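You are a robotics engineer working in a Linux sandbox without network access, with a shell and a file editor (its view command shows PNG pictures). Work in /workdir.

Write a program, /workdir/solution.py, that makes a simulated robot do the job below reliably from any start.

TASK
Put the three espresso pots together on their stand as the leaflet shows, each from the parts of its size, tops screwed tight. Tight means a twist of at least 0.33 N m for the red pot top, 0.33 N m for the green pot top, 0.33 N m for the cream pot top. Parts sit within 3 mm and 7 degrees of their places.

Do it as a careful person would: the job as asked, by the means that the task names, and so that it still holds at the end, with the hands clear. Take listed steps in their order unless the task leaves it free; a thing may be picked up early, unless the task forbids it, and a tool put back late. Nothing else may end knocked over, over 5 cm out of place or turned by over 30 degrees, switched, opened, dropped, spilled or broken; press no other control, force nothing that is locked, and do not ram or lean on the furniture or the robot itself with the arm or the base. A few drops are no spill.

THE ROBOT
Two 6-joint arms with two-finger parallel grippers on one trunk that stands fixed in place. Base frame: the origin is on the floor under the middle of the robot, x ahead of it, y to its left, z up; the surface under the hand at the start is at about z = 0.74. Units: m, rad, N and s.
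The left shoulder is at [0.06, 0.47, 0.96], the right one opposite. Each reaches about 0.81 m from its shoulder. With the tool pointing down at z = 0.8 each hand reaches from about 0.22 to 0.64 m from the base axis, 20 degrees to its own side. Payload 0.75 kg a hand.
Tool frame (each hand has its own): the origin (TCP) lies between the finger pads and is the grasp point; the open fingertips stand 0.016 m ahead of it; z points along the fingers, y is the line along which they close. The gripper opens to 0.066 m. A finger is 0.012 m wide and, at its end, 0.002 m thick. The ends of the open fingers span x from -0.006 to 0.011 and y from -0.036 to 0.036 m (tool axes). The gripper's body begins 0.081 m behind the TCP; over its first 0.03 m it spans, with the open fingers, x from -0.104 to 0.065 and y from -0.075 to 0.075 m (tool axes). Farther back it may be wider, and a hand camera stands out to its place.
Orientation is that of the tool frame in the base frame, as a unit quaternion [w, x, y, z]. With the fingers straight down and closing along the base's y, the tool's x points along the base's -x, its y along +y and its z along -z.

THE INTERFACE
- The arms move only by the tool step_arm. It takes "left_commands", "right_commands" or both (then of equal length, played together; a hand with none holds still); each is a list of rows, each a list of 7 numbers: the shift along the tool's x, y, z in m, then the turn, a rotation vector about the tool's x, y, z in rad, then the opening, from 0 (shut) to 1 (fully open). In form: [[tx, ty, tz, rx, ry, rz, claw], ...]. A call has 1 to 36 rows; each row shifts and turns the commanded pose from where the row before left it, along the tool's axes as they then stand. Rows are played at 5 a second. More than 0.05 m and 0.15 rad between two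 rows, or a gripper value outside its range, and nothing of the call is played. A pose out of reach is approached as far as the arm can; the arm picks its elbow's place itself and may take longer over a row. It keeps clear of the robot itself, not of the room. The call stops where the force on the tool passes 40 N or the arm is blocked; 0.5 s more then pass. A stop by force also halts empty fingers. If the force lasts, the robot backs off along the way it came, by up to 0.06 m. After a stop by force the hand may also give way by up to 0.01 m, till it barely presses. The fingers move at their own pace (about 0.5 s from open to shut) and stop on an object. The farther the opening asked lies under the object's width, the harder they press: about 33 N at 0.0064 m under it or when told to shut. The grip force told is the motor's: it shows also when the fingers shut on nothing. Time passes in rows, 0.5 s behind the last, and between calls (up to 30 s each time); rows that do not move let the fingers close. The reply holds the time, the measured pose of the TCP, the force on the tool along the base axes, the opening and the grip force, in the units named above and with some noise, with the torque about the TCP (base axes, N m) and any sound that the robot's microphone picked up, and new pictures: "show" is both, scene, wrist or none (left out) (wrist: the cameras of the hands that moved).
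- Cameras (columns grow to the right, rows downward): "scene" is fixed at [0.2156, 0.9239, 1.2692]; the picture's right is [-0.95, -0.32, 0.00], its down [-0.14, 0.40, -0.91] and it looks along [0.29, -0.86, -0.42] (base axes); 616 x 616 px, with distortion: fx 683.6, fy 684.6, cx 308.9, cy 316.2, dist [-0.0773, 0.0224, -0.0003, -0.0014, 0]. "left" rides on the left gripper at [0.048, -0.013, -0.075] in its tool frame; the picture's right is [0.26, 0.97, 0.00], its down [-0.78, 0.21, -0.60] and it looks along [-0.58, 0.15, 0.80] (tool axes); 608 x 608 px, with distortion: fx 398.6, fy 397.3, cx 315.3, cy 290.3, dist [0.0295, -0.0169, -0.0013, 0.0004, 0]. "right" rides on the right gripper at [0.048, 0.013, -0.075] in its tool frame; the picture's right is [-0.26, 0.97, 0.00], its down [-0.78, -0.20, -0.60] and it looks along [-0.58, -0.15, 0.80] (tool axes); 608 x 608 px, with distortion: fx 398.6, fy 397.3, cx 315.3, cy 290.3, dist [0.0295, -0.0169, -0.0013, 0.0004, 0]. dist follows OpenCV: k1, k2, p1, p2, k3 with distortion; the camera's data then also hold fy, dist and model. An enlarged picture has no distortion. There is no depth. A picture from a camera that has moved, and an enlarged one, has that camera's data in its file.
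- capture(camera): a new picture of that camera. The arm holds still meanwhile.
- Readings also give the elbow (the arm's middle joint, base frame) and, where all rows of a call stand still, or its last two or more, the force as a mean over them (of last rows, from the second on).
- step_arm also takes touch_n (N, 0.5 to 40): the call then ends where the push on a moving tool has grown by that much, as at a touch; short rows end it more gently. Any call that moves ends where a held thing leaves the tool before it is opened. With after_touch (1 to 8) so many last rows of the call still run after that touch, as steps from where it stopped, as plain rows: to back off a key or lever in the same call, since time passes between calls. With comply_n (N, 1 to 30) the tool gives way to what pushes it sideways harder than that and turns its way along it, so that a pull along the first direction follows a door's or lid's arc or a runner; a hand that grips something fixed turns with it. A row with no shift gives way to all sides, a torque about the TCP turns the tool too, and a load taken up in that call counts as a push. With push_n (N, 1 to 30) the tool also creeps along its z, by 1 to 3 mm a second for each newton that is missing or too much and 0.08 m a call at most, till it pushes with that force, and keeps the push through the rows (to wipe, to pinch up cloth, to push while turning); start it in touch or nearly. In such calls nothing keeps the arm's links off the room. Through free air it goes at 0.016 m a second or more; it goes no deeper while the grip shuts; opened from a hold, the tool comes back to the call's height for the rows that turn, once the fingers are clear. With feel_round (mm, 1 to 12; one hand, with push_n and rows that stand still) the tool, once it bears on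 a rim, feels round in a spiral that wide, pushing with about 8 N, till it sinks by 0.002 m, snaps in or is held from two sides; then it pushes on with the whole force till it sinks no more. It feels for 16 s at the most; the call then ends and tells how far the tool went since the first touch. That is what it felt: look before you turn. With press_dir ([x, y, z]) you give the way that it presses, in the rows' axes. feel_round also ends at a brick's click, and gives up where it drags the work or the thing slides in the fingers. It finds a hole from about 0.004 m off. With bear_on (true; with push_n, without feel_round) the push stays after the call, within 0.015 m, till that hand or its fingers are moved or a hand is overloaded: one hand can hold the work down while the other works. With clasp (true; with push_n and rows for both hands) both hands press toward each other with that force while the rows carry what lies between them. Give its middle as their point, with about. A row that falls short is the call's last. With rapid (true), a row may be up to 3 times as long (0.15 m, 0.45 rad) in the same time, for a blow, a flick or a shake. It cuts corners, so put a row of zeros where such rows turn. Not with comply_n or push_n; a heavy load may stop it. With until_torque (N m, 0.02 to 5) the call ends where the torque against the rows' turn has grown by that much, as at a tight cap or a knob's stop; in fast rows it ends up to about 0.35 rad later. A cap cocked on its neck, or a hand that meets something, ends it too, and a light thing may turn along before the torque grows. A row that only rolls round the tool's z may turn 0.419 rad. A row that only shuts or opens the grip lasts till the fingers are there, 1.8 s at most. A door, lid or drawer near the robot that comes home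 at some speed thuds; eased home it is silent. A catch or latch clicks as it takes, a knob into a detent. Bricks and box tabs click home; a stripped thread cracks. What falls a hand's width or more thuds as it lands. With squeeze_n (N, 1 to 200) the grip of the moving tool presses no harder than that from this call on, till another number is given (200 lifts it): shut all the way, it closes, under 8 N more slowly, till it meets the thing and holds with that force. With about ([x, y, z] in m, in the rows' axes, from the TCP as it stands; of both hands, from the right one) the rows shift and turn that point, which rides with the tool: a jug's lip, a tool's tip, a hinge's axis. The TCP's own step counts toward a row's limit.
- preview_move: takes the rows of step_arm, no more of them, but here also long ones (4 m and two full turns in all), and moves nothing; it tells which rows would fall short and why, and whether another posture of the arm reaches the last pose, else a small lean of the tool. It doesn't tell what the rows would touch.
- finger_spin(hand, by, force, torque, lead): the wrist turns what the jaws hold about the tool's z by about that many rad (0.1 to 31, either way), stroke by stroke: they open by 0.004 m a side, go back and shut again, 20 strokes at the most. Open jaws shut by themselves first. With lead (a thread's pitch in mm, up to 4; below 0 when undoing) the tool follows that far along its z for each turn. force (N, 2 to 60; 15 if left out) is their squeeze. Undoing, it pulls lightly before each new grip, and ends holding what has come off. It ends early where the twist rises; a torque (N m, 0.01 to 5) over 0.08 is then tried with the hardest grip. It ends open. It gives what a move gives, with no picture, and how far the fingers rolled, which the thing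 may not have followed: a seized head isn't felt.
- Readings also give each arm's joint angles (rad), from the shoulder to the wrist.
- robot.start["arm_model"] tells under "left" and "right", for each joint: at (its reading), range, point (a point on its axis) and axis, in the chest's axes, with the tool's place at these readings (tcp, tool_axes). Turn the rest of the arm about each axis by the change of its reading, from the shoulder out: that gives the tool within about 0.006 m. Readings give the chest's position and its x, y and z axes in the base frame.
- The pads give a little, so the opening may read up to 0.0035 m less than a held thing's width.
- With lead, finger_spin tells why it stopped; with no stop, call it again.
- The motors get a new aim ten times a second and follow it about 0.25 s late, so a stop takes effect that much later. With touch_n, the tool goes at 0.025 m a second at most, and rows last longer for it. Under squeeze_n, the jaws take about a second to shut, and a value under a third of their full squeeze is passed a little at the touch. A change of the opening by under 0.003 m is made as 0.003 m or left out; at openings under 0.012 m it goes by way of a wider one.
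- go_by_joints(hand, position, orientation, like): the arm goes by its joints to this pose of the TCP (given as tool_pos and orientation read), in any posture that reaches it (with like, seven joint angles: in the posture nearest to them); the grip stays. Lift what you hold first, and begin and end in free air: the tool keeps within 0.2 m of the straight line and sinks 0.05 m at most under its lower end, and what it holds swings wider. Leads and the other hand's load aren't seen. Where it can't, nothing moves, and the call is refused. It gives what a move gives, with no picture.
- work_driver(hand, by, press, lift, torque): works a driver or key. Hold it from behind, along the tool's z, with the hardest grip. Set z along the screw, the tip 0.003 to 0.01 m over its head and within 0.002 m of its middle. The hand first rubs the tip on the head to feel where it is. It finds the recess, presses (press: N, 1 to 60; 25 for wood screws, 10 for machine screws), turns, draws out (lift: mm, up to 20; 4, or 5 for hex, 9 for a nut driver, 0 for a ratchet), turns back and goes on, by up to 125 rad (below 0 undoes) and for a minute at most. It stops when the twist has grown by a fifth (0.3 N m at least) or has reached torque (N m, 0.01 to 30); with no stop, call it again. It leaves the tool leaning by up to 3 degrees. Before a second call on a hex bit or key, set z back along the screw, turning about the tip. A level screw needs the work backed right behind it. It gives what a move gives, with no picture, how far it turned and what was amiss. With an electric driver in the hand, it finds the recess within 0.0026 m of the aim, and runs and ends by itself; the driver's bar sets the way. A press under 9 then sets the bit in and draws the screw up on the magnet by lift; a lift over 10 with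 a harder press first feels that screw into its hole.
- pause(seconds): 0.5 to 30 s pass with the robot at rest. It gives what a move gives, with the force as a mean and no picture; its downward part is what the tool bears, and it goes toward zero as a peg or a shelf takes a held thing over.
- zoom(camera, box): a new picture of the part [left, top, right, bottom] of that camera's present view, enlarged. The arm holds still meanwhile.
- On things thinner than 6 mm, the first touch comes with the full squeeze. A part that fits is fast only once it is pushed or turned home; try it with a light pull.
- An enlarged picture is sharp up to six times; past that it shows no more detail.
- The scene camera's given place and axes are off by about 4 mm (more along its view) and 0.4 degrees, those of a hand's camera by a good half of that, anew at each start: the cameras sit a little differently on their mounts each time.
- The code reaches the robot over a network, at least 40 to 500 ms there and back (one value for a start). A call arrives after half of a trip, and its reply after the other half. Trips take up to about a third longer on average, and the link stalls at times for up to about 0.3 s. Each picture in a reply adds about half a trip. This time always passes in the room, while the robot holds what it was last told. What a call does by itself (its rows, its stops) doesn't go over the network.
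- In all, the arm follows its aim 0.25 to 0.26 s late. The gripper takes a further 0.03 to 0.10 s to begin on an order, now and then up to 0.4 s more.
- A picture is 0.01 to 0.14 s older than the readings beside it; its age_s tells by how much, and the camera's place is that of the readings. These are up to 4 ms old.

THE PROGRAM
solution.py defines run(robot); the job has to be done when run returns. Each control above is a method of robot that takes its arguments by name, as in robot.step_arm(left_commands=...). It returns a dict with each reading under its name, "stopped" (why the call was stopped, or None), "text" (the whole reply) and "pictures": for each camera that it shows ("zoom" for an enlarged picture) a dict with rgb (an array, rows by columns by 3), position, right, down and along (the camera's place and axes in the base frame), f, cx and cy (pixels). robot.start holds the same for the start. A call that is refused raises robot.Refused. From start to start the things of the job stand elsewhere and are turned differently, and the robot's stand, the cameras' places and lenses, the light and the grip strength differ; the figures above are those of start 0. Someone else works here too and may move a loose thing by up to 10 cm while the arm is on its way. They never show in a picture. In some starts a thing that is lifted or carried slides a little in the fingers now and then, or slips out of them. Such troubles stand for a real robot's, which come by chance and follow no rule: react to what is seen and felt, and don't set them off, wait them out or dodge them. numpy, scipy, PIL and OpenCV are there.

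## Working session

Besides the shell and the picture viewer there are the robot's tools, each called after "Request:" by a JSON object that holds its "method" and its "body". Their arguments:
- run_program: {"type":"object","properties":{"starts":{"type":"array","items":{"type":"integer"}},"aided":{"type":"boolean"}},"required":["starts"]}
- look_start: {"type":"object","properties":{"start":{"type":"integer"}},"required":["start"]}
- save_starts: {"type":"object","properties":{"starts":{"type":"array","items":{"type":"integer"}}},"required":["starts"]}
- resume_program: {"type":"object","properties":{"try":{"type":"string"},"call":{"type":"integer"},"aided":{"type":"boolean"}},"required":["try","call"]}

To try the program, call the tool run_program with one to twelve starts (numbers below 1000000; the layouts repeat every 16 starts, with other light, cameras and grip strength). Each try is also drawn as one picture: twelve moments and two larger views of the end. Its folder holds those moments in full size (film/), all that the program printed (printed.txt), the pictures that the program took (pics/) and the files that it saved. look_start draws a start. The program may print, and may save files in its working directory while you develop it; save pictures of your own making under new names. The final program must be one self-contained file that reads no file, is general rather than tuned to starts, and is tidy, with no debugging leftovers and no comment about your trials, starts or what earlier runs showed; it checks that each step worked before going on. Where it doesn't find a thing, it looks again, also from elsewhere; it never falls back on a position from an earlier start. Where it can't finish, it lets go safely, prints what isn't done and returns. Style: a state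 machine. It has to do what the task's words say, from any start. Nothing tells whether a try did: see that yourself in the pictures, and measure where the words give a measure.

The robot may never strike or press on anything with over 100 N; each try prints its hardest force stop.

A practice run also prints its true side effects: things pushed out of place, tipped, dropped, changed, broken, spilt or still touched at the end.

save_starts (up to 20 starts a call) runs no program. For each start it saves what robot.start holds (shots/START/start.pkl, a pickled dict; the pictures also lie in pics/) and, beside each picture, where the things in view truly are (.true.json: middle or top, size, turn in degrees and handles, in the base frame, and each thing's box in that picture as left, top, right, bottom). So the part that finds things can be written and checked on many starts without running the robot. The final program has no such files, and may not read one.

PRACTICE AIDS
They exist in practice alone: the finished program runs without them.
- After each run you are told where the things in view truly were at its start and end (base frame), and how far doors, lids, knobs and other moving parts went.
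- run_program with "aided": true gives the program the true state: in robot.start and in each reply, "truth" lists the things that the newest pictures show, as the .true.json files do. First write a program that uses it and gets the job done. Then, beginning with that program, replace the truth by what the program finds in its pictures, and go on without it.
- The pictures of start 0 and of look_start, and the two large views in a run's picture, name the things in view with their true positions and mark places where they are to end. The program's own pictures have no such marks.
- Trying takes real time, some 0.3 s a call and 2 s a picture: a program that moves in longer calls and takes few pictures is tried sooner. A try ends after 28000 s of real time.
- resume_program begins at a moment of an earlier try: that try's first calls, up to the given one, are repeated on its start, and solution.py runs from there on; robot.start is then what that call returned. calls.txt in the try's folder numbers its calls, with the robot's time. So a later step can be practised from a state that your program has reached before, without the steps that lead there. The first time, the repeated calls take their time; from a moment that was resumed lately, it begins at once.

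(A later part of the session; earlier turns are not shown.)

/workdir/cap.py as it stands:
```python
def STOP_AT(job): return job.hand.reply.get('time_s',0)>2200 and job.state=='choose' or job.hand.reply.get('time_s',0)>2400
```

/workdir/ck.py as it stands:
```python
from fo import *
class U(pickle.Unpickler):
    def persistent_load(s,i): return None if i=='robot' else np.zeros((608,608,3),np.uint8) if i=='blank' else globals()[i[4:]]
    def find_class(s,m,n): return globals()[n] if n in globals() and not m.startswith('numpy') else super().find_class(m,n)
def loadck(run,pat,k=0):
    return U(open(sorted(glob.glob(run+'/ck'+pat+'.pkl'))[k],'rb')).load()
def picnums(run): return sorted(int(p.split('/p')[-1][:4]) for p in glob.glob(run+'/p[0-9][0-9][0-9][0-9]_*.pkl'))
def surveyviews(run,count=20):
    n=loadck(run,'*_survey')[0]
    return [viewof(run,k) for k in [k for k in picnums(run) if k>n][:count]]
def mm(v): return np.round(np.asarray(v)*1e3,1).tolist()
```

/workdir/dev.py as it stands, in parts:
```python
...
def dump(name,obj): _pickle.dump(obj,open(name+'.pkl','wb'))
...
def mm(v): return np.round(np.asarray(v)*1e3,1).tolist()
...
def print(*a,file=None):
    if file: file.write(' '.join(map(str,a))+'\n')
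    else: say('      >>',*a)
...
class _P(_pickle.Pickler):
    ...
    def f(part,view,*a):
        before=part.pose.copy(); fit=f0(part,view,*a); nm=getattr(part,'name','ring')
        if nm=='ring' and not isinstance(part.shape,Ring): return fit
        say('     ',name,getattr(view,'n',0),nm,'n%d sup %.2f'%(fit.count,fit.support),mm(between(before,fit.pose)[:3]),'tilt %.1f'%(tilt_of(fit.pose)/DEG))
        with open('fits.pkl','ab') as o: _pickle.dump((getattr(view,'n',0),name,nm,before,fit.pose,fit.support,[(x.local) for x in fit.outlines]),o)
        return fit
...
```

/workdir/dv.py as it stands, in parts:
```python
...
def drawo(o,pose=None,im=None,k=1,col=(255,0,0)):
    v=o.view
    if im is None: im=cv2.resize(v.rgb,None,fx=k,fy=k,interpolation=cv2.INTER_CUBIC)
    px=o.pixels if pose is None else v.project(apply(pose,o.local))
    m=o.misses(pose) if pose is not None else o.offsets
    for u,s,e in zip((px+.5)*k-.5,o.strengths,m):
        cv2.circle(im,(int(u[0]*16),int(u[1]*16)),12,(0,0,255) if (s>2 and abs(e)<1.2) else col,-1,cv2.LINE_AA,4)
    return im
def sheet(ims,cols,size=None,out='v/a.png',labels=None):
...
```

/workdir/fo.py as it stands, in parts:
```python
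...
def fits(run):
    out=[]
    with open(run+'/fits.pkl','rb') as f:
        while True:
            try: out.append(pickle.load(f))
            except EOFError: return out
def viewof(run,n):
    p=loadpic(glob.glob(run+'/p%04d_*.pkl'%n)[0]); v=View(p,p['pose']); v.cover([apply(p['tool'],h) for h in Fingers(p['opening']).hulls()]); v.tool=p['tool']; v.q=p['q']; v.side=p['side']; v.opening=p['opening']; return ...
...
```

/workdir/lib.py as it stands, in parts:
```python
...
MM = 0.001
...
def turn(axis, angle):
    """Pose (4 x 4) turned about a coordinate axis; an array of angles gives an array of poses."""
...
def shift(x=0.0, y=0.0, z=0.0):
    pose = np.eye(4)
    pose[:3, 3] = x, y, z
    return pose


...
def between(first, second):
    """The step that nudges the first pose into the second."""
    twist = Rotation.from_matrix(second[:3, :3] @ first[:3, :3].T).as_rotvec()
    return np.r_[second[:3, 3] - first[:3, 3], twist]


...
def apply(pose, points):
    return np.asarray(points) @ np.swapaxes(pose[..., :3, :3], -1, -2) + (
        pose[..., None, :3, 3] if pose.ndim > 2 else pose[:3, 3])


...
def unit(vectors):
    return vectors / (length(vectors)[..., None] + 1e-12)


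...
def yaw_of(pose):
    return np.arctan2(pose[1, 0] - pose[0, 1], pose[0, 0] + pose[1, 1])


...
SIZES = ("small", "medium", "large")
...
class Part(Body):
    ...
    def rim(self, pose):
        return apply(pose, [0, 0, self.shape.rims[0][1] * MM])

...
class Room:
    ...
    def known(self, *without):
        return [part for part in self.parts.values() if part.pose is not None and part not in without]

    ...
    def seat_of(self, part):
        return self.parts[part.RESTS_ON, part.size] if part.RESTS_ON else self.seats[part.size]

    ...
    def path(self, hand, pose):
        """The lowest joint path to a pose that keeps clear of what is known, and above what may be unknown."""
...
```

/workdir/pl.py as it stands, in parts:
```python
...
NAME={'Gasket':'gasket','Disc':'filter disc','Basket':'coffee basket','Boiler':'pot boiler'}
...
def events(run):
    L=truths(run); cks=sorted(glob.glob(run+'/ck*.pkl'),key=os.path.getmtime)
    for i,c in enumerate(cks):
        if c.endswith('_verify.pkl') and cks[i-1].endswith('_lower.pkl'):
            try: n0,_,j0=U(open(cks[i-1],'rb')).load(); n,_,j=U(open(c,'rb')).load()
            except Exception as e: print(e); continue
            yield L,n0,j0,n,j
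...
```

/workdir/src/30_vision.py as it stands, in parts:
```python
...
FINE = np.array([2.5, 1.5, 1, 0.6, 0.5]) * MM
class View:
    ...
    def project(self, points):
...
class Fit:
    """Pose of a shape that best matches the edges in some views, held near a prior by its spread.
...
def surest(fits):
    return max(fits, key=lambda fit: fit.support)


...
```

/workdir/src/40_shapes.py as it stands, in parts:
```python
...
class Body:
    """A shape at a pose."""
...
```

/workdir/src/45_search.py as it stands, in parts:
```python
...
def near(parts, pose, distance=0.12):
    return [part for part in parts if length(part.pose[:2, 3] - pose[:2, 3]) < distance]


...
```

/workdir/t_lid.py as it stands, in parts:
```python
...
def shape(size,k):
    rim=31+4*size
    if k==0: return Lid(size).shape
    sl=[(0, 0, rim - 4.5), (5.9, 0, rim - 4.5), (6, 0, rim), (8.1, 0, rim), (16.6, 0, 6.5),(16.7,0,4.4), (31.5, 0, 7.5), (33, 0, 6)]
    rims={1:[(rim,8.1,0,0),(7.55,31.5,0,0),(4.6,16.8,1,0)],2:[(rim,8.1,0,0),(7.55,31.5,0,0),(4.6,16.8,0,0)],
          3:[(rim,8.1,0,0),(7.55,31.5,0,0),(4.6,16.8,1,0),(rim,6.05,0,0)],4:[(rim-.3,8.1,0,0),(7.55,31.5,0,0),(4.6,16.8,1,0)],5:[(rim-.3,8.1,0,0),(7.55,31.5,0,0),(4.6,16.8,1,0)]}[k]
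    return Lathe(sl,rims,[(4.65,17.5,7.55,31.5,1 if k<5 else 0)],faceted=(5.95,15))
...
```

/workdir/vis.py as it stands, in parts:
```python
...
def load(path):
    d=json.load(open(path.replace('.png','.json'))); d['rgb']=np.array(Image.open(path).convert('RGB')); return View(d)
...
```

View /workdir/v/a.png

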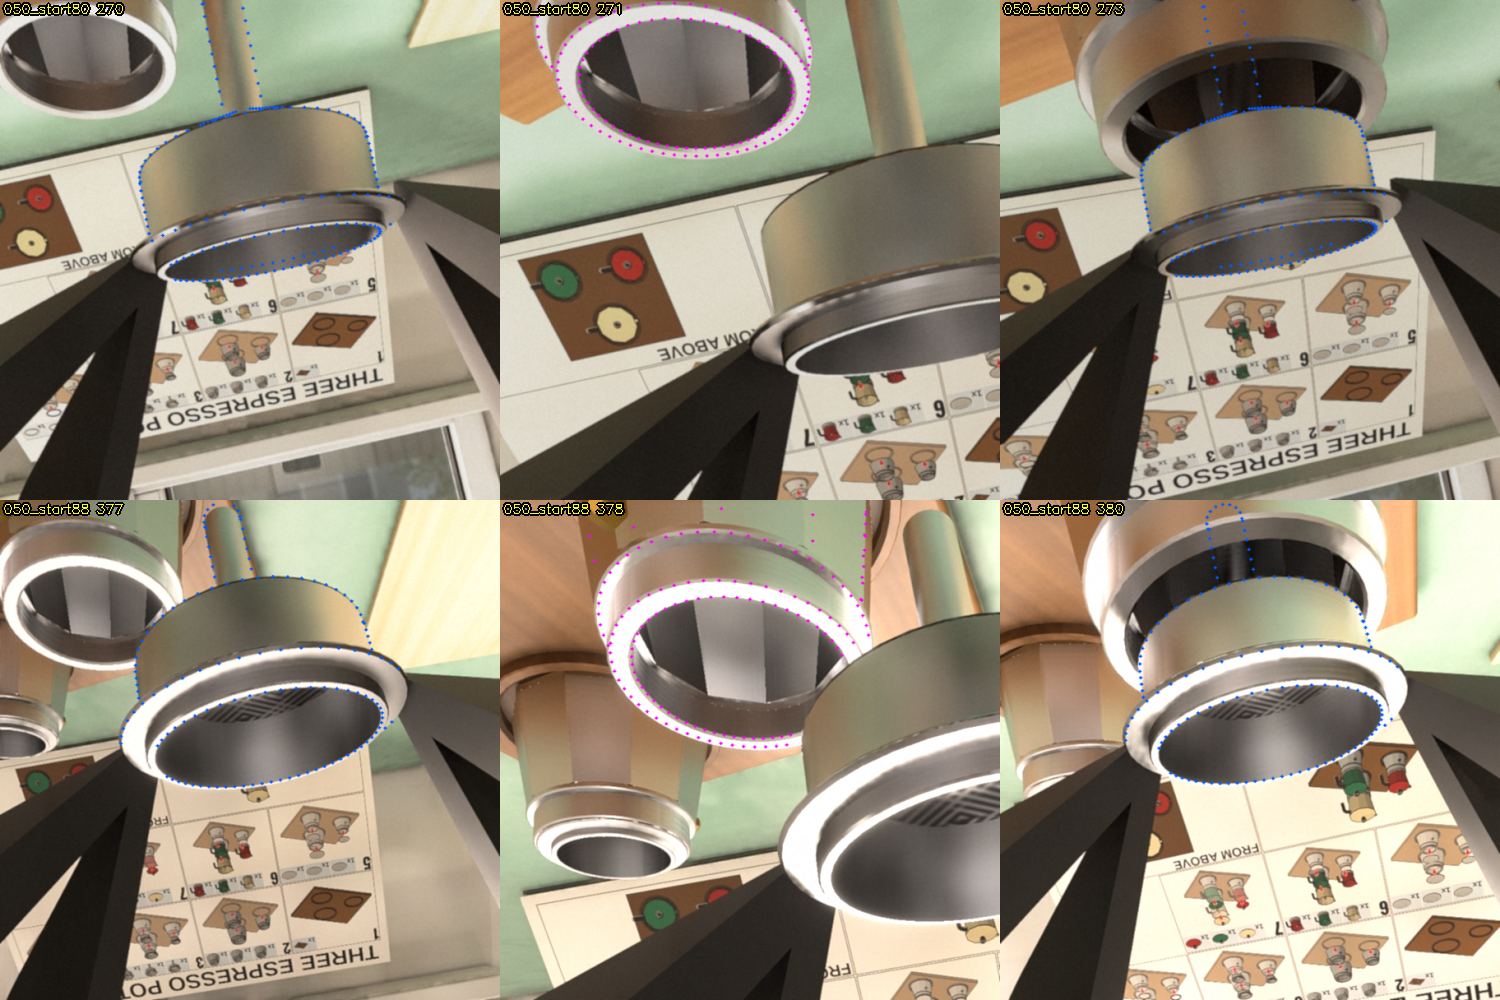

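```bash
cd /workdir; cat > b2.py <<'E'
from pl import *
rows=[]
def sfit(seat,view,hiders,sz,st=0.002):
    return Fit(seat.shape, seat.pose, [0.005, 0.005, sz, st, st, 0.05], [view], FINE[1:], hiders, seat.start)
for run in sorted(sum((glob.glob('runs/%s*'%a) for a in sys.argv[1:]),[])):
    F=fits(run) if os.path.exists(run+'/fits.pkl') else []
    for L,n0,j0,n,j in events(run):
        p=j.part; k=type(p).__name__
        if k not in('Basket','Gasket','Disc'): continue
        nm='%s %s'%(SIZES[p.size],NAME[k]); sn='%s %s'%(SIZES[p.size],NAME[p.RESTS_ON.__name__])
        seat=j0.room.seat_of(j0.part)
        try: sf=[f for f in F if f[1]=='seat_fit' and f[0]<=n0][-1]; hf=[f for f in F if f[1]=='held_fit' and f[0]<=n][-2:]
        except IndexError: continue
        if sf[0]!=hf[0][0]+1 or nm not in L[sf[0]][0] or sn not in L[sf[0]][0]: continue
        v=viewof(run,sf[0]); ray=unit(seat.rim(seat.pose)-v.eye); el=np.degrees(np.arcsin(-ray[2]))
        ax=unit(ray*[1,1,0]); ay=np.cross([0,0,1],ax); R=np.c_[ax,ay,[0,0,1]]
        def err(pose,name,m,h): return (apply(pose,[0,0,h/2])-L[m][0][name][0])@R*1e3
        # the offset that the placement would end with: believed relative minus true relative
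        j0.part.pose=hf[0][4]
        H=near(j0.room.known(seat),seat.pose,0.2)
        b=Body(seat.shape,shift(*sf[4][:2,3],sf[3][2,3])@turn(Z,yaw_of(sf[4]))); b.start=sf[4]
        es=[err(sfit(b,v,H,sz).pose,sn,sf[0],seat.shape.height) for sz in(.0005,.001,.002,.005)]
        rows.append((k,p.size,run[5:],n,el,np.array(es),err(hf[0][4],nm,hf[0][0],p.shape.height),err(hf[1][4],nm,hf[1][0],p.shape.height),(L[n-2][0][nm][0]-L[n-2][0][sn][0])@R*1e3,err(sf[4],sn,sf[0],seat.shape.height)))
pickle.dump(rows,open('b2.pkl','wb'))
E
time python3 b2.py 048 049 050; cat > b3.py <<'E'
import pickle,numpy as np
np.set_printoptions(precision=2,suppress=True,linewidth=200)
R=pickle.load(open('/workdir/b2.pkl','rb'))
for k in('Basket','Gasket','Disc'):
  for lo,hi in((0,42),(42,90)):
    B=[r for r in R if r[0]==k and lo<=r[4]<hi and np.abs(r[8][:2]).max()<4]
    if not B: continue
    print(k,lo,hi,len(B),'actual off',np.mean([r[8] for r in B],0)[:2],np.std([r[8] for r in B],0)[:2])
    for i in range(4):
        d=np.array([r[5][i]-r[7] for r in B]); o=np.array([r[8]+r[5][i]-r[9] for r in B])
        print('   prior',i,'seat-held',d.mean(0),d.std(0),'| would end',o.mean(0)[:2],o.std(0)[:2],'rms %.2f'%np.sqrt((o[:,:2]**2).sum(1).mean()), 'seat z',np.mean([r[5][i][2] for r in B]).round(2),np.std([r[5][i][2] for r in B]).round(2))
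E
python3 b3.py
```

```text
Basket 0 42 37 actual off [0.23 0.04] [1.41 0.8 ]
   prior 0 seat-held [ 0.01 -0.11 -0.82] [1.24 0.73 0.75] | would end [ 0.22 -0.01] [1.46 0.82] rms 1.69 seat z 0.13 0.28
   prior 1 seat-held [-0.17 -0.12 -0.61] [1.22 0.73 0.86] | would end [ 0.05 -0.02] [1.44 0.82] rms 1.66 seat z 0.35 0.48
   prior 2 seat-held [-0.43 -0.11 -0.26] [1.31 0.67 1.03] | would end [-0.22 -0.01] [1.45 0.81] rms 1.67 seat z 0.69 0.94
   prior 3 seat-held [-0.58 -0.11 -0.09] [1.44 0.67 1.09] | would end [-0.36 -0.01] [1.54 0.81] rms 1.77 seat z 0.86 1.0
Basket 42 90 38 actual off [-0.17 -0.14] [0.86 1.14]
   prior 0 seat-held [-0.04 -0.25 -0.45] [1.04 1.09 0.95] | would end [-0.18 -0.17] [0.86 1.15] rms 1.46 seat z 0.22 0.28
   prior 1 seat-held [-0.19 -0.25 -0.22] [1.09 1.11 1.17] | would end [-0.32 -0.17] [0.94 1.17] rms 1.54 seat z 0.45 0.48
   prior 2 seat-held [-0.36 -0.23  0.06] [1.13 1.11 1.35] | would end [-0.5  -0.15] [1.03 1.16] rms 1.64 seat z 0.73 0.74
   prior 3 seat-held [-0.48 -0.22  0.27] [1.14 1.11 1.4 ] | would end [-0.62 -0.13] [1.05 1.17] rms 1.69 seat z 0.93 0.79
Gasket 0 42 25 actual off [ 0.8  -0.11] [0.88 0.7 ]
   prior 0 seat-held [ 0.96 -0.15 -0.35] [0.69 0.5  0.61] | would end [ 0.8  -0.11] [0.88 0.7 ] rms 1.39 seat z 0.48 0.3
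   prior 1 seat-held [ 0.99 -0.14 -0.38] [0.69 0.5  0.65] | would end [ 0.84 -0.11] [0.88 0.7 ] rms 1.41 seat z 0.45 0.35
   prior 2 seat-held [ 1.   -0.14 -0.39] [0.69 0.5  0.66] | would end [ 0.84 -0.11] [0.88 0.7 ] rms 1.41 seat z 0.44 0.36
   prior 3 seat-held [ 1.   -0.14 -0.39] [0.69 0.5  0.66] | would end [ 0.85 -0.11] [0.88 0.7 ] rms 1.42 seat z 0.44 0.37
Gasket 42 90 37 actual off [0.76 0.08] [0.64 0.75]
   prior 0 seat-held [ 0.67  0.1  -0.55] [0.76 0.52 0.55] | would end [0.78 0.07] [0.63 0.75] rms 1.26 seat z 0.25 0.43
   prior 1 seat-held [ 0.78  0.1  -0.73] [0.77 0.5  0.6 ] | would end [0.89 0.08] [0.65 0.74] rms 1.32 seat z 0.06 0.49
   prior 2 seat-held [ 0.81  0.1  -0.79] [0.78 0.5  0.63] | would end [0.92 0.08] [0.65 0.74] rms 1.35 seat z -0.0 0.53
   prior 3 seat-held [ 0.82  0.1  -0.81] [0.79 0.5  0.65] | would end [0.93 0.08] [0.67 0.74] rms 1.36 seat z -0.02 0.56
Disc 0 42 30 actual off [ 1.59 -0.  ] [0.94 0.58]
   prior 0 seat-held [ 1.35  0.01 -0.51] [0.76 0.62 0.46] | would end [ 1.61 -0.  ] [0.91 0.58] rms 1.94 seat z 0.37 0.42
   prior 1 seat-held [ 1.39  0.01 -0.54] [0.76 0.62 0.5 ] | would end [ 1.65 -0.01] [0.86 0.58] rms 1.95 seat z 0.34 0.49
   prior 2 seat-held [ 1.41  0.01 -0.56] [0.77 0.62 0.51] | would end [ 1.66 -0.01] [0.86 0.58] rms 1.96 seat z 0.33 0.52
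   prior 3 seat-held [ 1.41  0.01 -0.56] [0.77 0.62 0.52] | would end [ 1.66 -0.01] [0.86 0.58] rms 1.96 seat z 0.32 0.52
Disc 42 90 29 actual off [ 0.9  -0.05] [0.9  0.71]
   prior 0 seat-held [ 0.72 -0.3  -0.58] [0.8  0.57 0.89] | would end [ 0.97 -0.04] [0.82 0.71] rms 1.45 seat z -0.26 0.53
   prior 1 seat-held [ 1.02 -0.33 -0.93] [0.66 0.58 0.79] | would end [ 1.26 -0.07] [0.66 0.73] rms 1.60 seat z -0.61 0.49
   prior 2 seat-held [ 1.07 -0.33 -1.  ] [0.66 0.58 0.8 ] | would end [ 1.32 -0.07] [0.65 0.73] rms 1.64 seat z -0.68 0.52
   prior 3 seat-held [ 1.1  -0.33 -1.02] [0.65 0.58 0.8 ] | would end [ 1.34 -0.07] [0.64 0.73] rms 1.66 seat z -0.71 0.52
real	0m35.648s
user	0m27.205s
sys	0m0.957s
```

```bash
cd /workdir; cat > b3.py <<'E'
import pickle,numpy as np
np.set_printoptions(precision=2,suppress=True,linewidth=200)
R=pickle.load(open('/workdir/b2.pkl','rb'))
for k in('Basket','Gasket','Disc'):
 for s in range(3):
  for lo,hi in((0,42),(42,90)):
    B=[r for r in R if r[0]==k and r[1]==s and lo<=r[4]<hi and np.abs(r[8][:2]).max()<4]
    if not B: continue
    print(k,s,lo,hi,len(B),'off',np.mean([r[8] for r in B],0)[:2],np.std([r[8] for r in B],0)[:2],end=' ')
    for i in (0,3):
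        d=np.array([r[5][i]-r[7] for r in B]); d0=np.array([r[5][i]-r[6] for r in B])
        print('| seat-held2',d.mean(0)[::2],d.std(0)[::2],'-held1',d0.mean(0)[::2],d0.std(0)[::2],end=' ')
    print()
for r in R:
    if r[0]=='Basket' and r[1]==2 and r[4]<42: print(r[2],r[3],'%.0f'%r[4],r[5][0],r[5][3],r[6],r[7],r[8][:2])
E
python3 b3.py
```

```text
Basket 0 0 42 11 off [-0.7  0.1] [1.29 0.82] | seat-held2 [-0.67 -0.37] [1.36 0.52] -held1 [-0.57 -0.54] [1.35 0.71] | seat-held2 [-1.53  0.68] [1.96 1.04] -held1 [-1.44  0.51] [1.86 1.25] 
Basket 0 42 90 12 off [-0.28  0.24] [1.15 1.34] | seat-held2 [-0.37  0.07] [1.29 1.09] -held1 [-0.24  0.26] [1.13 0.9 ] | seat-held2 [-0.66  0.61] [1.4  1.64] -held1 [-0.53  0.79] [1.22 1.4 ] 
Basket 1 0 42 13 off [0.08 0.01] [0.85 1.06] | seat-held2 [-0.08 -0.76] [0.81 0.75] -held1 [-0.02 -0.52] [0.84 0.6 ] | seat-held2 [-0.27 -0.42] [0.88 0.7 ] -held1 [-0.21 -0.18] [0.93 0.82] 
Basket 1 42 90 14 off [-0.11 -0.15] [0.87 1.22] | seat-held2 [ 0.2 -0.5] [0.93 0.85] -held1 [-0.04 -0.41] [0.52 0.63] | seat-held2 [-0.31  0.44] [1.15 1.34] -held1 [-0.55  0.52] [0.79 1.22] 
Basket 2 0 42 13 off [1.17 0.  ] [1.39 0.39] | seat-held2 [ 0.66 -1.27] [1.15 0.67] -held1 [ 1.24 -1.66] [1.34 0.79] | seat-held2 [-0.07 -0.42] [0.86 1.11] -held1 [ 0.51 -0.81] [1.06 1.02] 
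Basket 2 42 90 12 off [-0.12 -0.51] [0.36 0.51] | seat-held2 [ 0.   -0.91] [0.74 0.57] -held1 [ 0.2  -0.83] [0.39 0.6 ] | seat-held2 [-0.5  -0.27] [0.72 1.  ] -held1 [-0.3 -0.2] [0.59 0.87] 
Gasket 0 0 42 5 off [ 0.74 -0.14] [1.51 0.59] | seat-held2 [ 0.8  -0.55] [1.29 0.32] -held1 [ 0.77 -0.53] [1.5 0.5] | seat-held2 [ 0.92 -0.65] [1.28 0.35] -held1 [ 0.89 -0.63] [1.48 0.49] 
Gasket 0 42 90 14 off [ 0.8  -0.02] [0.48 0.83] | seat-held2 [ 0.83 -0.61] [0.39 0.51] -held1 [ 0.76 -0.44] [0.57 0.53] | seat-held2 [ 1.07 -1.02] [0.34 0.56] -held1 [ 1.   -0.85] [0.65 0.59] 
Gasket 1 0 42 7 off [0.96 0.03] [0.44 0.68] | seat-held2 [ 1.07 -0.19] [0.33 0.71] -held1 [0.39 0.19] [1.37 1.13] | seat-held2 [ 1.15 -0.27] [0.35 0.78] -held1 [0.47 0.11] [1.42 1.19] 
Gasket 1 42 90 15 off [0.59 0.25] [0.77 0.81] | seat-held2 [ 0.5  -0.57] [1.03 0.6 ] -held1 [ 0.56 -0.45] [0.71 0.43] | seat-held2 [ 0.59 -0.76] [1.1  0.69] -held1 [ 0.66 -0.65] [0.77 0.53] 
Gasket 2 0 42 13 off [ 0.75 -0.18] [0.69 0.75] | seat-held2 [ 0.96 -0.36] [0.43 0.61] -held1 [ 0.72 -0.33] [0.98 0.54] | seat-held2 [ 0.95 -0.36] [0.45 0.66] -held1 [ 0.72 -0.33] [0.98 0.54] 
Gasket 2 42 90 8 off [ 1.02 -0.08] [0.51 0.27] | seat-held2 [ 0.72 -0.39] [0.51 0.5 ] -held1 [ 0.99 -0.24] [0.64 0.33] | seat-held2 [ 0.8  -0.54] [0.48 0.58] -held1 [ 1.07 -0.39] [0.67 0.4 ] 
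Disc 0 0 42 9 off [ 1.41 -0.03] [0.84 0.65] | seat-held2 [ 1.54 -0.6 ] [0.59 0.45] -held1 [ 1.65 -0.69] [0.79 0.31] | seat-held2 [ 1.57 -0.64] [0.59 0.6 ] -held1 [ 1.68 -0.73] [0.82 0.4 ] 
Disc 0 42 90 11 off [0.69 0.04] [0.82 0.86] | seat-held2 [ 0.74 -0.72] [0.87 0.65] -held1 [ 0.74 -0.7 ] [0.91 0.81] | seat-held2 [ 1.24 -1.27] [0.65 0.51] -held1 [ 1.24 -1.25] [0.66 0.5 ] 
Disc 1 0 42 9 off [ 1.22 -0.03] [1.01 0.4 ] | seat-held2 [ 0.7  -0.63] [0.59 0.43] -held1 [ 0.53 -0.52] [0.66 0.39] | seat-held2 [ 0.84 -0.75] [0.7  0.39] -held1 [ 0.67 -0.63] [0.61 0.38] 
Disc 1 42 90 11 off [ 0.72 -0.06] [0.87 0.67] | seat-held2 [ 0.57 -0.55] [0.75 0.78] -held1 [ 1.07 -0.94] [0.76 0.62] | seat-held2 [ 0.95 -1.07] [0.61 0.46] -held1 [ 1.45 -1.45] [0.49 0.47] 
Disc 2 0 42 12 off [1.99 0.04] [0.79 0.64] | seat-held2 [ 1.71 -0.35] [0.68 0.45] -held1 [ 1.35 -0.6 ] [0.54 0.39] | seat-held2 [ 1.71 -0.36] [0.71 0.46] -held1 [ 1.35 -0.61] [0.55 0.39] 
Disc 2 42 90 7 off [ 1.53 -0.16] [0.78 0.41] | seat-held2 [ 0.93 -0.4 ] [0.73 1.27] -held1 [ 1.29 -0.29] [0.72 1.03] | seat-held2 [ 1.1  -0.58] [0.66 1.28] -held1 [ 1.45 -0.47] [0.6  1.07] 
048_start57 317 39 [-0.28 -7.18 -0.3 ] [-1.01 -7.19  0.55] [-2.53 -6.66  1.87] [-0.55 -7.88  1.6 ] [1.   0.07]
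049_start69 307 40 [-5.07 -4.32  0.02] [-5.86 -4.45  0.58] [-7.43 -4.53  2.14] [-6.75 -4.28  1.32] [ 0.99 -0.12]
049_start71 326 41 [-2.31  7.32 -0.06] [-3.41  7.28  1.56] [-2.18  8.    0.78] [-1.8   7.15  0.08] [0. 0.]
049_start72 270 39 [-4.08  2.35  0.09] [-5.83  2.42  2.44] [-5.98  2.45  2.12] [-5.41  2.81  1.58] [ 2.2  -0.41]
049_start73 286 35 [ 1.77 -6.64  0.59] [ 1.53 -6.67  0.81] [ 0.54 -6.11  1.7 ] [ 1.91 -7.19  1.6 ] [0. 0.]
049_start76 308 40 [-0.28  2.71 -0.22] [-0.26  2.68 -0.26] [-0.93  2.19  1.37] [-1.27  2.69  1.55] [ 1.   -0.04]
050_start80 276 34 [11.74  1.89 -0.26] [11.91  1.89 -0.37] [9.49 1.61 2.11] [10.98  1.71  1.64] [1.91 0.61]
050_start81 244 29 [-6.07 -1.73 -0.07] [-5.43 -1.77 -0.36] [-4.08  0.17  0.38] [-3.78 -0.43  1.07] [-2.22 -0.23]
050_start85 267 33 [-3.94  0.41  0.32] [-6.5   1.06  2.22] [-6.65  1.6   1.06] [-5.85  1.59  0.7 ] [ 2.81 -0.33]
050_start87 273 38 [0.92 8.23 0.17] [0.46 8.21 0.46] [-0.57  8.31  2.48] [-0.29  8.31  1.18] [ 1.93 -0.53]
050_start88 384 39 [-5.67  0.76 -0.28] [-7.8   0.82  2.32] [-8.    0.42  2.87] [-7.98  1.27  1.92] [ 3.16 -0.08]
050_start89 357 36 [ 2.94 -7.23 -0.15] [ 2.33 -7.18  0.97] [ 1.29 -6.76  1.83] [ 2.3  -6.65  1.85] [2.23 0.12]
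050_start91 305 25 [ 0.2  -4.29 -0.01] [ 0.2  -4.29 -0.01] [ 0.77 -4.96  0.74] [-0.25 -5.42  0.24] [0.22 0.98]
```

```bash
cd /workdir; ./build.sh dev.py cap.py; cat build.sh; cat > b4.py <<'E'
from pl import *
rows=[]
for run in sorted(sum((glob.glob('runs/%s*'%a) for a in sys.argv[1:]),[])):
    F=fits(run) if os.path.exists(run+'/fits.pkl') else []
    for L,n0,j0,n,j in events(run):
        p=j.part; k=type(p).__name__
        if k not in('Basket',): continue
        nm='%s %s'%(SIZES[p.size],NAME[k]); sn='%s %s'%(SIZES[p.size],NAME[p.RESTS_ON.__name__])
        seat=j0.room.seat_of(j0.part)
        try: sf=[f for f in F if f[1]=='seat_fit' and f[0]<=n0][-1]; hf=[f for f in F if f[1]=='held_fit' and f[0]<=n][-1]
        except IndexError: continue
        m=hf[0]
        if nm not in L[m][0] or sn not in L[m][0]: continue
        v=viewof(run,m); ray=unit(seat.rim(seat.pose)-v.eye); el=np.degrees(np.arcsin(-ray[2]))
        ax=unit(ray*[1,1,0]); ay=np.cross([0,0,1],ax); R=np.c_[ax,ay,[0,0,1]]
        def err(pose,name,m,h): return (apply(pose,[0,0,h/2])-L[m][0][name][0])@R*1e3
        j0.part.pose=hf[4]
        H=near(j0.room.known(seat),seat.pose,0.2)
        fs=[Fit(seat.shape, seat.pose, [0.002, 0.002, sz, st, st, 0.02], [v], FINE[1:], H) for sz,st in((.0005,.002),(.0015,.002),(.0015,.01),(.004,.01))]
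        rows.append((p.size,run[5:],m,el,np.array([err(f.pose,sn,m,seat.shape.height) for f in fs]),[(f.count,f.support) for f in fs],err(hf[4],nm,m,p.shape.height),err(seat.pose,sn,m,seat.shape.height),(L[n-2][0][nm][0]-L[n-2][0][sn][0])@R*1e3))
pickle.dump(rows,open('b4.pkl','wb'))
E
time python3 b4.py 048 049 050; cat > b5.py <<'E'
import pickle,numpy as np
np.set_printoptions(precision=2,suppress=True,linewidth=200)
R=pickle.load(open('/workdir/b4.pkl','rb'))
for s in range(3):
  for lo,hi in((0,30),(30,90)):
    B=[r for r in R if r[0]==s and lo<=r[3]<hi]
    if not B: continue
    d=np.array([r[7]-r[6] for r in B])
    print(s,lo,hi,len(B),'old',d.mean(0),d.std(0),'count',np.percentile([r[5][1][0] for r in B],[0,50]),'sup',np.percentile([r[5][1][1] for r in B],[0,50]))
    for i in range(4):
        d=np.array([r[4][i]-r[6] for r in B]); print('      new',i,d.mean(0),d.std(0))
E
python3 b5.py
```

```text
#!/bin/bash
# build.sh [extra files]: solution.py = src/* + extras
cd /workdir; cat src/*.py "$@" > solution.py; cat src/*.py > lib.py; python3 -m py_compile solution.py
0 0 30 4 old [-0.52  0.26 -0.72] [0.34 0.66 0.15] count [109. 111.] sup [0.48 0.56]
      new 0 [-1.68 -0.22 -0.1 ] [0.55 0.37 0.24]
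      new 1 [-2.25 -0.24  0.3 ] [0.38 0.25 0.23]
      new 2 [-2.2  -0.23  0.33] [0.35 0.31 0.18]
      new 3 [-2.35 -0.21  0.41] [0.39 0.29 0.12]
0 30 90 18 old [-0.65  0.11 -0.02] [1.11 1.37 0.96] count [ 20. 125.] sup [0.38 0.52]
      new 0 [-0.97  0.24  0.36] [1.15 1.35 0.93]
      new 1 [-1.39  0.28  1.06] [1.28 1.36 1.01]
      new 2 [-1.39  0.29  1.01] [1.23 1.39 0.98]
      new 3 [-1.47  0.29  1.29] [1.24 1.36 1.03]
1 0 30 8 old [-0.42  0.04 -0.8 ] [0.64 0.46 0.89] count [90. 97.] sup [0.4  0.49]
      new 0 [-0.91 -0.06 -0.53] [0.76 0.3  0.69]
      new 1 [-1.29  0.01 -0.2 ] [0.48 0.39 0.33]
      new 2 [-1.32  0.04 -0.15] [0.43 0.39 0.32]
      new 3 [-1.35  0.02 -0.1 ] [0.42 0.4  0.27]
1 30 90 17 old [ 0.08 -0.15 -0.48] [1.11 0.92 0.77] count [ 90. 108.] sup [0.3 0.5]
      new 0 [-0.35  0.04 -0.23] [0.83 0.75 0.69]
      new 1 [-0.5   0.05  0.32] [0.88 0.74 0.78]
      new 2 [-0.52  0.03  0.25] [0.88 0.77 0.7 ]
      new 3 [-0.55  0.04  0.73] [0.91 0.75 1.13]
2 0 30 8 old [ 0.43 -0.24 -1.33] [1.15 0.69 0.53] count [83. 89.] sup [0.28 0.39]
      new 0 [ 0.14 -0.12 -1.08] [0.78 0.47 0.52]
      new 1 [-0.62 -0.2  -0.5 ] [1.18 0.57 0.56]
      new 2 [-0.5  -0.23 -0.49] [1.21 0.56 0.55]
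      new 3 [-0.69 -0.23 -0.33] [1.2  0.58 0.56]
2 30 90 16 old [ 0.08 -0.5  -1.06] [0.88 0.66 0.67] count [81.  87.5] sup [0.3  0.54]
      new 0 [-0.3  -0.36 -0.8 ] [0.84 0.62 0.73]
      new 1 [-0.73 -0.31 -0.19] [0.96 0.66 0.83]
      new 2 [-0.69 -0.3  -0.22] [0.94 0.67 0.81]
      new 3 [-0.75 -0.3  -0.12] [0.98 0.65 0.87]
real	0m21.804s
user	0m13.217s
sys	0m0.724s
```

```bash
cd /workdir; cat > b5.py <<'E'
import pickle,numpy as np
np.set_printoptions(precision=1,suppress=True,linewidth=200)
R=pickle.load(open('/workdir/b4.pkl','rb'))
for r in sorted(R,key=lambda r:(r[0],r[3])):
    print(r[0],r[1],r[2],'el %.0f'%r[3],'old',r[7]-r[6],'new',r[4][2]-r[6],'n%d %.2f'%r[5][2],'seat z %.1f held z %.1f'%(r[4][2][2],r[6][2]),'off',r[8][:2])
E
python3 b5.py
```

```text
0 049_start72 211 el -8 old [ 0.9 -0.8  0. ] new [-0.2 -0.8  0.2] n76 0.51 seat z 0.2 held z 0.0 off [ 1.3 -0.6]
0 050_start88 318 el -7 old [-0.8  1.2 -0.5] new [-0.5  1.5 -0.2] n75 0.42 seat z 0.3 held z 0.5 off [-1.6  1.5]
0 049_start71 243 el 20 old [-0.9 -0.4 -0.6] new [-2.3 -0.4  0.1] n110 0.49 seat z 0.6 held z 0.6 off [-0.7 -0.7]
0 050_start87 194 el 22 old [-0.7 -0.  -0.7] new [-2.7 -0.4  0.4] n114 0.56 seat z 0.9 held z 0.5 off [0. 0.]
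0 048_start51 185 el 26 old [ 0.   1.4 -0.5] new [-1.9  0.3  0.5] n112 0.59 seat z 1.1 held z 0.6 off [0. 0.]
0 050_start81 184 el 26 old [-0.5  0.1 -1. ] new [-1.9 -0.5  0.3] n108 0.60 seat z 1.4 held z 1.0 off [-1.3  0.5]
0 050_start85 202 el 32 old [-0.9 -0.1 -0.8] new [-2.2 -0.4  0.5] n128 0.54 seat z 1.5 held z 0.9 off [-0.8  0.6]
0 049_start77 192 el 33 old [ 0.4 -0.4 -0.3] new [-0.9 -0.3  0.7] n116 0.42 seat z 1.8 held z 1.1 off [ 0.6 -0.8]
0 050_start93 187 el 35 old [-0.5 -0.1 -0.5] new [-1.6  0.   1. ] n118 0.59 seat z 2.0 held z 1.0 off [-1.4  0.2]
0 049_start69 200 el 35 old [-1.1 -1.  -0.2] new [-2.4 -0.6  0.8] n106 0.59 seat z 1.3 held z 0.6 off [-0.7 -0.7]
0 049_start75 225 el 35 old [-1.   3.6  2.3] new [-1.9  4.1  3.4] n113 0.61 seat z 1.2 held z -2.2 off [-0.8  4. ]
0 049_start76 208 el 38 old [-3.6  2.2  0.9] new [-4.5  2.4  2.3] n117 0.55 seat z 1.4 held z -1.0 off [-2.8  2.9]
0 049_start79 193 el 44 old [ 0.9 -0.8  0. ] new [ 0.5 -0.6  0.3] n124 0.52 seat z 0.6 held z 0.3 off [-0.1 -1.4]
0 049_start68 237 el 46 old [ 0.4  0.7 -1.2] new [-1.1  0.3  0.3] n132 0.60 seat z 1.5 held z 1.2 off [0.5 0.9]
0 049_start78 187 el 47 old [-0.3 -0.5 -0.3] new [-0.9 -0.2  0.2] n126 0.56 seat z 1.0 held z 0.8 off [0. 0.]
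0 049_start74 194 el 47 old [-0.4 -0.4 -0.7] new [-0.9 -0.2  0.2] n128 0.52 seat z 1.4 held z 1.3 off [ 0.7 -0.7]
0 050_start90 169 el 48 old [-1.3  0.  -1.5] new [-1.6  0.5  0.3] n133 0.57 seat z 2.1 held z 1.8 off [0. 0.]
0 049_start76 246 el 49 old [-0.1 -1.4 -0.1] new [-0.7 -1.4  0.8] n116 0.42 seat z 1.1 held z 0.2 off [ 0.  -1.4]
0 049_start73 209 el 51 old [ 1.1  0.  -0.3] new [0.7 0.1 0.5] n130 0.44 seat z 0.9 held z 0.4 off [0.5 1.3]
0 049_start75 199 el 52 old [-2.6  2.7  1.7] new [-3.7  2.8  3. ] n131 0.60 seat z 1.2 held z -1.8 off [-2.1  2.3]
0 050_start91 245 el 53 old [-0.1 -1.7  0.3] new [-1.2 -1.2  1.7] n133 0.62 seat z 1.4 held z -0.3 off [-0.4 -0.9]
0 050_start89 280 el 54 old [-0.7  0.6 -1. ] new [-0.7  0.7  0.1] n124 0.44 seat z 0.8 held z 0.7 off [-1.3  0.5]
0 050_start80 329 el 74 old [-1.2 -0.6  1. ] new [-0.8 -0.3  1.5] n78 0.52 seat z 1.4 held z -0.1 off [-0.6 -0.8]
0 049_start70 212 el 85 old [-0.9 -0.7  0.4] new [-1.1 -0.5  0.4] n20 0.45 seat z 0.1 held z -0.3 off [-1. -1.]
1 049_start72 237 el -6 old [-1.  -1.1 -0.6] new [ 0.5 -0.6 -0.4] n77 0.58 seat z 0.1 held z 0.5 off [-0.8 -1.2]
1 050_start88 343 el -5 old [ 0.4  1.2 -1.5] new [-0.3 -0.1 -1.2] n77 0.50 seat z 0.3 held z 1.5 off [-0.3  2. ]
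1 049_start69 241 el 15 old [-1.7  0.2  1. ] new [-1.8 -0.4  0.4] n109 0.48 seat z -0.2 held z -0.5 off [-2.  -0.4]
1 049_start71 274 el 26 old [-0.2 -0.1 -2.4] new [-1.2  0.1 -0.5] n106 0.45 seat z 2.0 held z 2.6 off [0. 0.]
1 050_start86 287 el 26 old [-0.9  0.5 -0.7] new [-1.2  0.1 -0.2] n100 0.56 seat z 0.9 held z 1.1 off [-0.7  0.7]
1 050_start87 221 el 27 old [-0.2  0.2 -1. ] new [-1.2  0.2 -0.4] n106 0.55 seat z 0.9 held z 1.3 off [0.3 1. ]
1 049_start75 250 el 29 old [-0.8 -0.2 -1.3] new [-2.   0.5 -0.3] n90 0.59 seat z 0.7 held z 1.1 off [-0.6 -0.8]
1 050_start91 271 el 29 old [-0.2 -0.8 -1.1] new [-1.2 -0.3 -0.3] n94 0.46 seat z 0.9 held z 1.2 off [-0.4 -0.9]
1 049_start70 259 el 30 old [ 0.7 -0.3 -0.6] new [-0.5 -0.5 -0.2] n90 0.51 seat z 0.8 held z 1.0 off [ 1.4 -0.3]
1 048_start57 268 el 30 old [-0.2  0.7 -0.3] new [-1.5  0.6  0.4] n93 0.48 seat z 0.8 held z 0.4 off [0.2 1. ]
1 050_start89 303 el 34 old [ 0.6 -0.5 -0.5] new [ 0.2 -0.4 -1. ] n103 0.30 seat z 0.0 held z 1.0 off [1.3 0.6]
1 050_start80 250 el 35 old [ 0.6  0.1 -0.6] new [-0.1 -0.2 -0.4] n98 0.55 seat z 0.5 held z 1.0 off [1.  0.1]
1 049_start73 232 el 35 old [ 1.  -1.2 -0.4] new [-0.3 -0.5  0. ] n93 0.47 seat z 1.0 held z 1.0 off [ 0.8 -1.8]
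1 049_start79 212 el 39 old [-0.3 -0.5 -0.7] new [-1.1 -0.4  0.2] n108 0.50 seat z 1.2 held z 1.0 off [-0.5 -0.8]
1 050_start83 463 el 39 old [ 0.   0.3 -0.3] new [-1.3  0.5  0.5] n101 0.57 seat z 1.4 held z 0.9 off [0. 0.]
1 048_start51 211 el 40 old [-0.1  0.  -0.4] new [-0.5  0.3  0.5] n101 0.51 seat z 1.5 held z 1.0 off [-0.6 -0.8]
1 050_start82 255 el 48 old [ 0.7 -1.8 -0.4] new [-0.2 -0.7  0.1] n121 0.46 seat z 0.9 held z 0.7 off [ 1. -2.]
1 049_start69 273 el 48 old [ 3.2  2.3 -2.9] new [ 2.2  2.4 -1.7] n112 0.71 seat z 1.6 held z 3.3 off [2.7 2.9]
1 049_start68 258 el 48 old [-0.6 -0.  -0.9] new [-1.1 -0.2  0.5] n118 0.65 seat z 2.1 held z 1.6 off [-1.4 -0.3]
1 050_start81 213 el 50 old [-0.3 -1.8 -0.8] new [-0.9 -1.4  0.1] n99 0.53 seat z 1.2 held z 1.1 off [-0.7 -0.7]
1 049_start78 209 el 54 old [-0.1 -0.4  0.7] new [-0.9 -0.3  0.8] n117 0.49 seat z 0.4 held z -0.5 off [-0.9  0.4]
1 049_start77 216 el 59 old [ 0.8 -0.  -0. ] new [0.4 0.  0.3] n110 0.52 seat z 0.4 held z 0.2 off [0. 0.]
1 050_start93 212 el 59 old [-0.5 -0.1 -0.2] new [-1.3 -0.1  1.4] n122 0.64 seat z 1.7 held z 0.3 off [-0.7  0.7]
1 049_start76 273 el 62 old [-0.3  0.3  0.4] new [-0.5  0.7  0.7] n117 0.56 seat z 0.5 held z -0.2 off [0. 0.]
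1 049_start74 213 el 67 old [-2.5  0.  -1.1] new [-2.  -0.   0.8] n90 0.52 seat z 2.0 held z 1.2 off [-1.3 -0.4]
1 050_start90 190 el 68 old [-0.3 -0.  -0.4] new [-0.8  0.   0.4] n112 0.52 seat z 0.6 held z 0.2 off [-0.8  0.5]
1 050_start85 238 el 68 old [-0.8  0.8  0.5] new [-0.7  0.8  0.8] n100 0.47 seat z 0.3 held z -0.6 off [-0.9  0.4]
2 050_start91 297 el -16 old [ 0.5  1.1 -0.2] new [-0.2 -0.  -0.4] n60 0.64 seat z -0.2 held z 0.2 off [0.2 1. ]
2 050_start81 239 el 17 old [-2.2 -0.8 -1.2] new [-2.4 -0.6 -0. ] n90 0.47 seat z 1.0 held z 1.1 off [-2.2 -0. ]
2 050_start80 273 el 25 old [ 0.8 -0.1 -1.9] new [-0.2  0.2 -1.1] n87 0.35 seat z 0.5 held z 1.6 off [ 2.  -0.2]
2 050_start85 262 el 26 old [ 1.6 -1.4 -0.4] new [ 1.7 -1.  -1.4] n93 0.27 seat z -0.7 held z 0.7 off [ 2.7 -0.9]
2 048_start57 311 el 27 old [ 0.1  0.7 -1.9] new [-1.2  0.6 -0.4] n95 0.44 seat z 1.2 held z 1.6 off [0.9 0.4]
2 050_start87 266 el 28 old [ 1.2  0.3 -1. ] new [-0.5 -0.3  0.2] n83 0.52 seat z 1.3 held z 1.2 off [2.  0.1]
2 049_start73 277 el 28 old [-0.2  0.5 -1. ] new [-1.5  0.5  0.2] n91 0.55 seat z 1.8 held z 1.6 off [0. 0.]
2 049_start69 300 el 28 old [ 1.6 -0.6 -1.3] new [ 0.7 -0.4 -0.6] n85 0.34 seat z 0.7 held z 1.3 off [ 0.9 -0.4]
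2 050_start89 349 el 29 old [ 0.6 -0.6 -2. ] new [-0.6 -0.9 -0.7] n85 0.39 seat z 1.2 held z 1.9 off [2.2 0.2]
2 049_start71 317 el 30 old [-0.5  0.  -0.1] new [-1.3  0.1  0.3] n98 0.43 seat z 0.4 held z 0.1 off [0. 0.]
2 049_start79 233 el 33 old [ 0.6 -0.5 -1.6] new [-1.1 -0.1  0. ] n85 0.57 seat z 1.6 held z 1.6 off [0. 0.]
2 050_start82 279 el 33 old [-0.3 -0.1 -1.1] new [-0.8  0.3  0.3] n92 0.57 seat z 1.5 held z 1.3 off [-0.9 -0.5]
2 049_start76 297 el 34 old [ 0.9 -0.3 -1.7] new [-0.  -0.1 -0.3] n86 0.55 seat z 1.2 held z 1.5 off [ 0.9 -0.3]
2 049_start72 261 el 34 old [ 1.  -0.9 -1.5] new [ 1.  -1.1 -1.9] n86 0.31 seat z -0.3 held z 1.6 off [ 1.9 -1.2]
2 050_start93 237 el 34 old [ 0.3 -0.6 -1.5] new [-0.8 -0.6 -0.3] n84 0.46 seat z 1.0 held z 1.3 off [-0.7 -0.8]
2 050_start88 380 el 35 old [ 2.1 -1.1 -2.2] new [ 1.3 -1.3 -2.1] n81 0.34 seat z -0.1 held z 1.9 off [ 3. -1.]
2 049_start77 240 el 36 old [ 0.2  0.4 -2. ] new [-1.2  0.7 -0.3] n84 0.55 seat z 1.6 held z 2.0 off [0. 0.]
2 049_start78 228 el 38 old [ 0.2 -1.2 -0.7] new [-0.  -0.9 -0.1] n96 0.54 seat z 1.3 held z 1.4 off [0. 0.]
2 050_start80 348 el 40 old [ 0.8 -2.4 -0.8] new [ 0.2 -1.8 -1. ] n91 0.33 seat z -0.2 held z 0.8 off [ 0.1 -1.4]
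2 049_start74 236 el 44 old [-1.5  0.1 -1. ] new [-1.9  0.3  0.2] n98 0.68 seat z 1.5 held z 1.3 off [-0.6 -0.8]
2 049_start70 289 el 44 old [ 0.1  0.1 -0.3] new [-0.5  0.4 -0.3] n81 0.52 seat z 0.8 held z 1.1 off [0. 0.]
2 050_start90 215 el 44 old [-0.7 -0.3 -0.9] new [-1.8 -0.2  0.2] n83 0.63 seat z 1.3 held z 1.1 off [0. 0.]
2 049_start68 287 el 44 old [ 0.2 -0.1 -1.1] new [-0.9  0.3  0.5] n89 0.68 seat z 1.8 held z 1.3 off [0. 0.]
2 050_start86 309 el 45 old [-0.7 -0.5 -0.4] new [-1.2 -0.2 -0. ] n95 0.61 seat z 0.6 held z 0.6 off [-0.7 -0.8]
2 048_start51 230 el 50 old [-1.3 -0.7  0.3] new [-2.1 -0.4  1.2] n90 0.67 seat z 1.1 held z -0.1 off [-1.4 -0.2]
```

```bash
cd /workdir; cat > b6.py <<'E'
from pl import *
ims=[]
for run,m in(('050_start87',194),('050_start87',266),('050_start88',380),('050_start80',273)):
    run='runs/'+run; F=fits(run)
    for L,n0,j0,n,j in events(run):
        if n0<m<n: break
    seat=j0.room.seat_of(j0.part); v=viewof(run,m); j0.part.pose=[f for f in F if f[0]==m][0][4]
    H=near(j0.room.known(seat),seat.pose,0.2); ray=unit(seat.rim(seat.pose)-v.eye)
    f=surest(Fit(seat.shape, seat.pose, [0.002, 0.002, .002, .01,.01, 0.02], [v], FINE[2:], H,start=shift(*ray*d*MM)@seat.pose) for d in(-4,-2,0,2))
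    print(f.support,mm(between(seat.pose,f.pose)))
    im=drawo(f.outlines[0],f.pose,k=2); c=(v.project(seat.rim(f.pose))*2).astype(int)
    ims.append(im[:560,max(0,c[0]-370):max(0,c[0]-370)+740])
sheet(ims,2)
E
python3 b6.py
```

```text
0.5610049705845258 [-1.1, -1.6, 1.1, 3.3, -1.2, 0.4]
0.505087839665667 [-2.5, -0.3, 1.2, 1.8, -4.3, 0.0]
0.40971227595859433 [-2.9, 0.7, 1.8, 0.1, -2.4, 0.0]
0.4319292480898752 [-1.8, -0.2, 1.1, -3.7, -4.8, -0.3]
```

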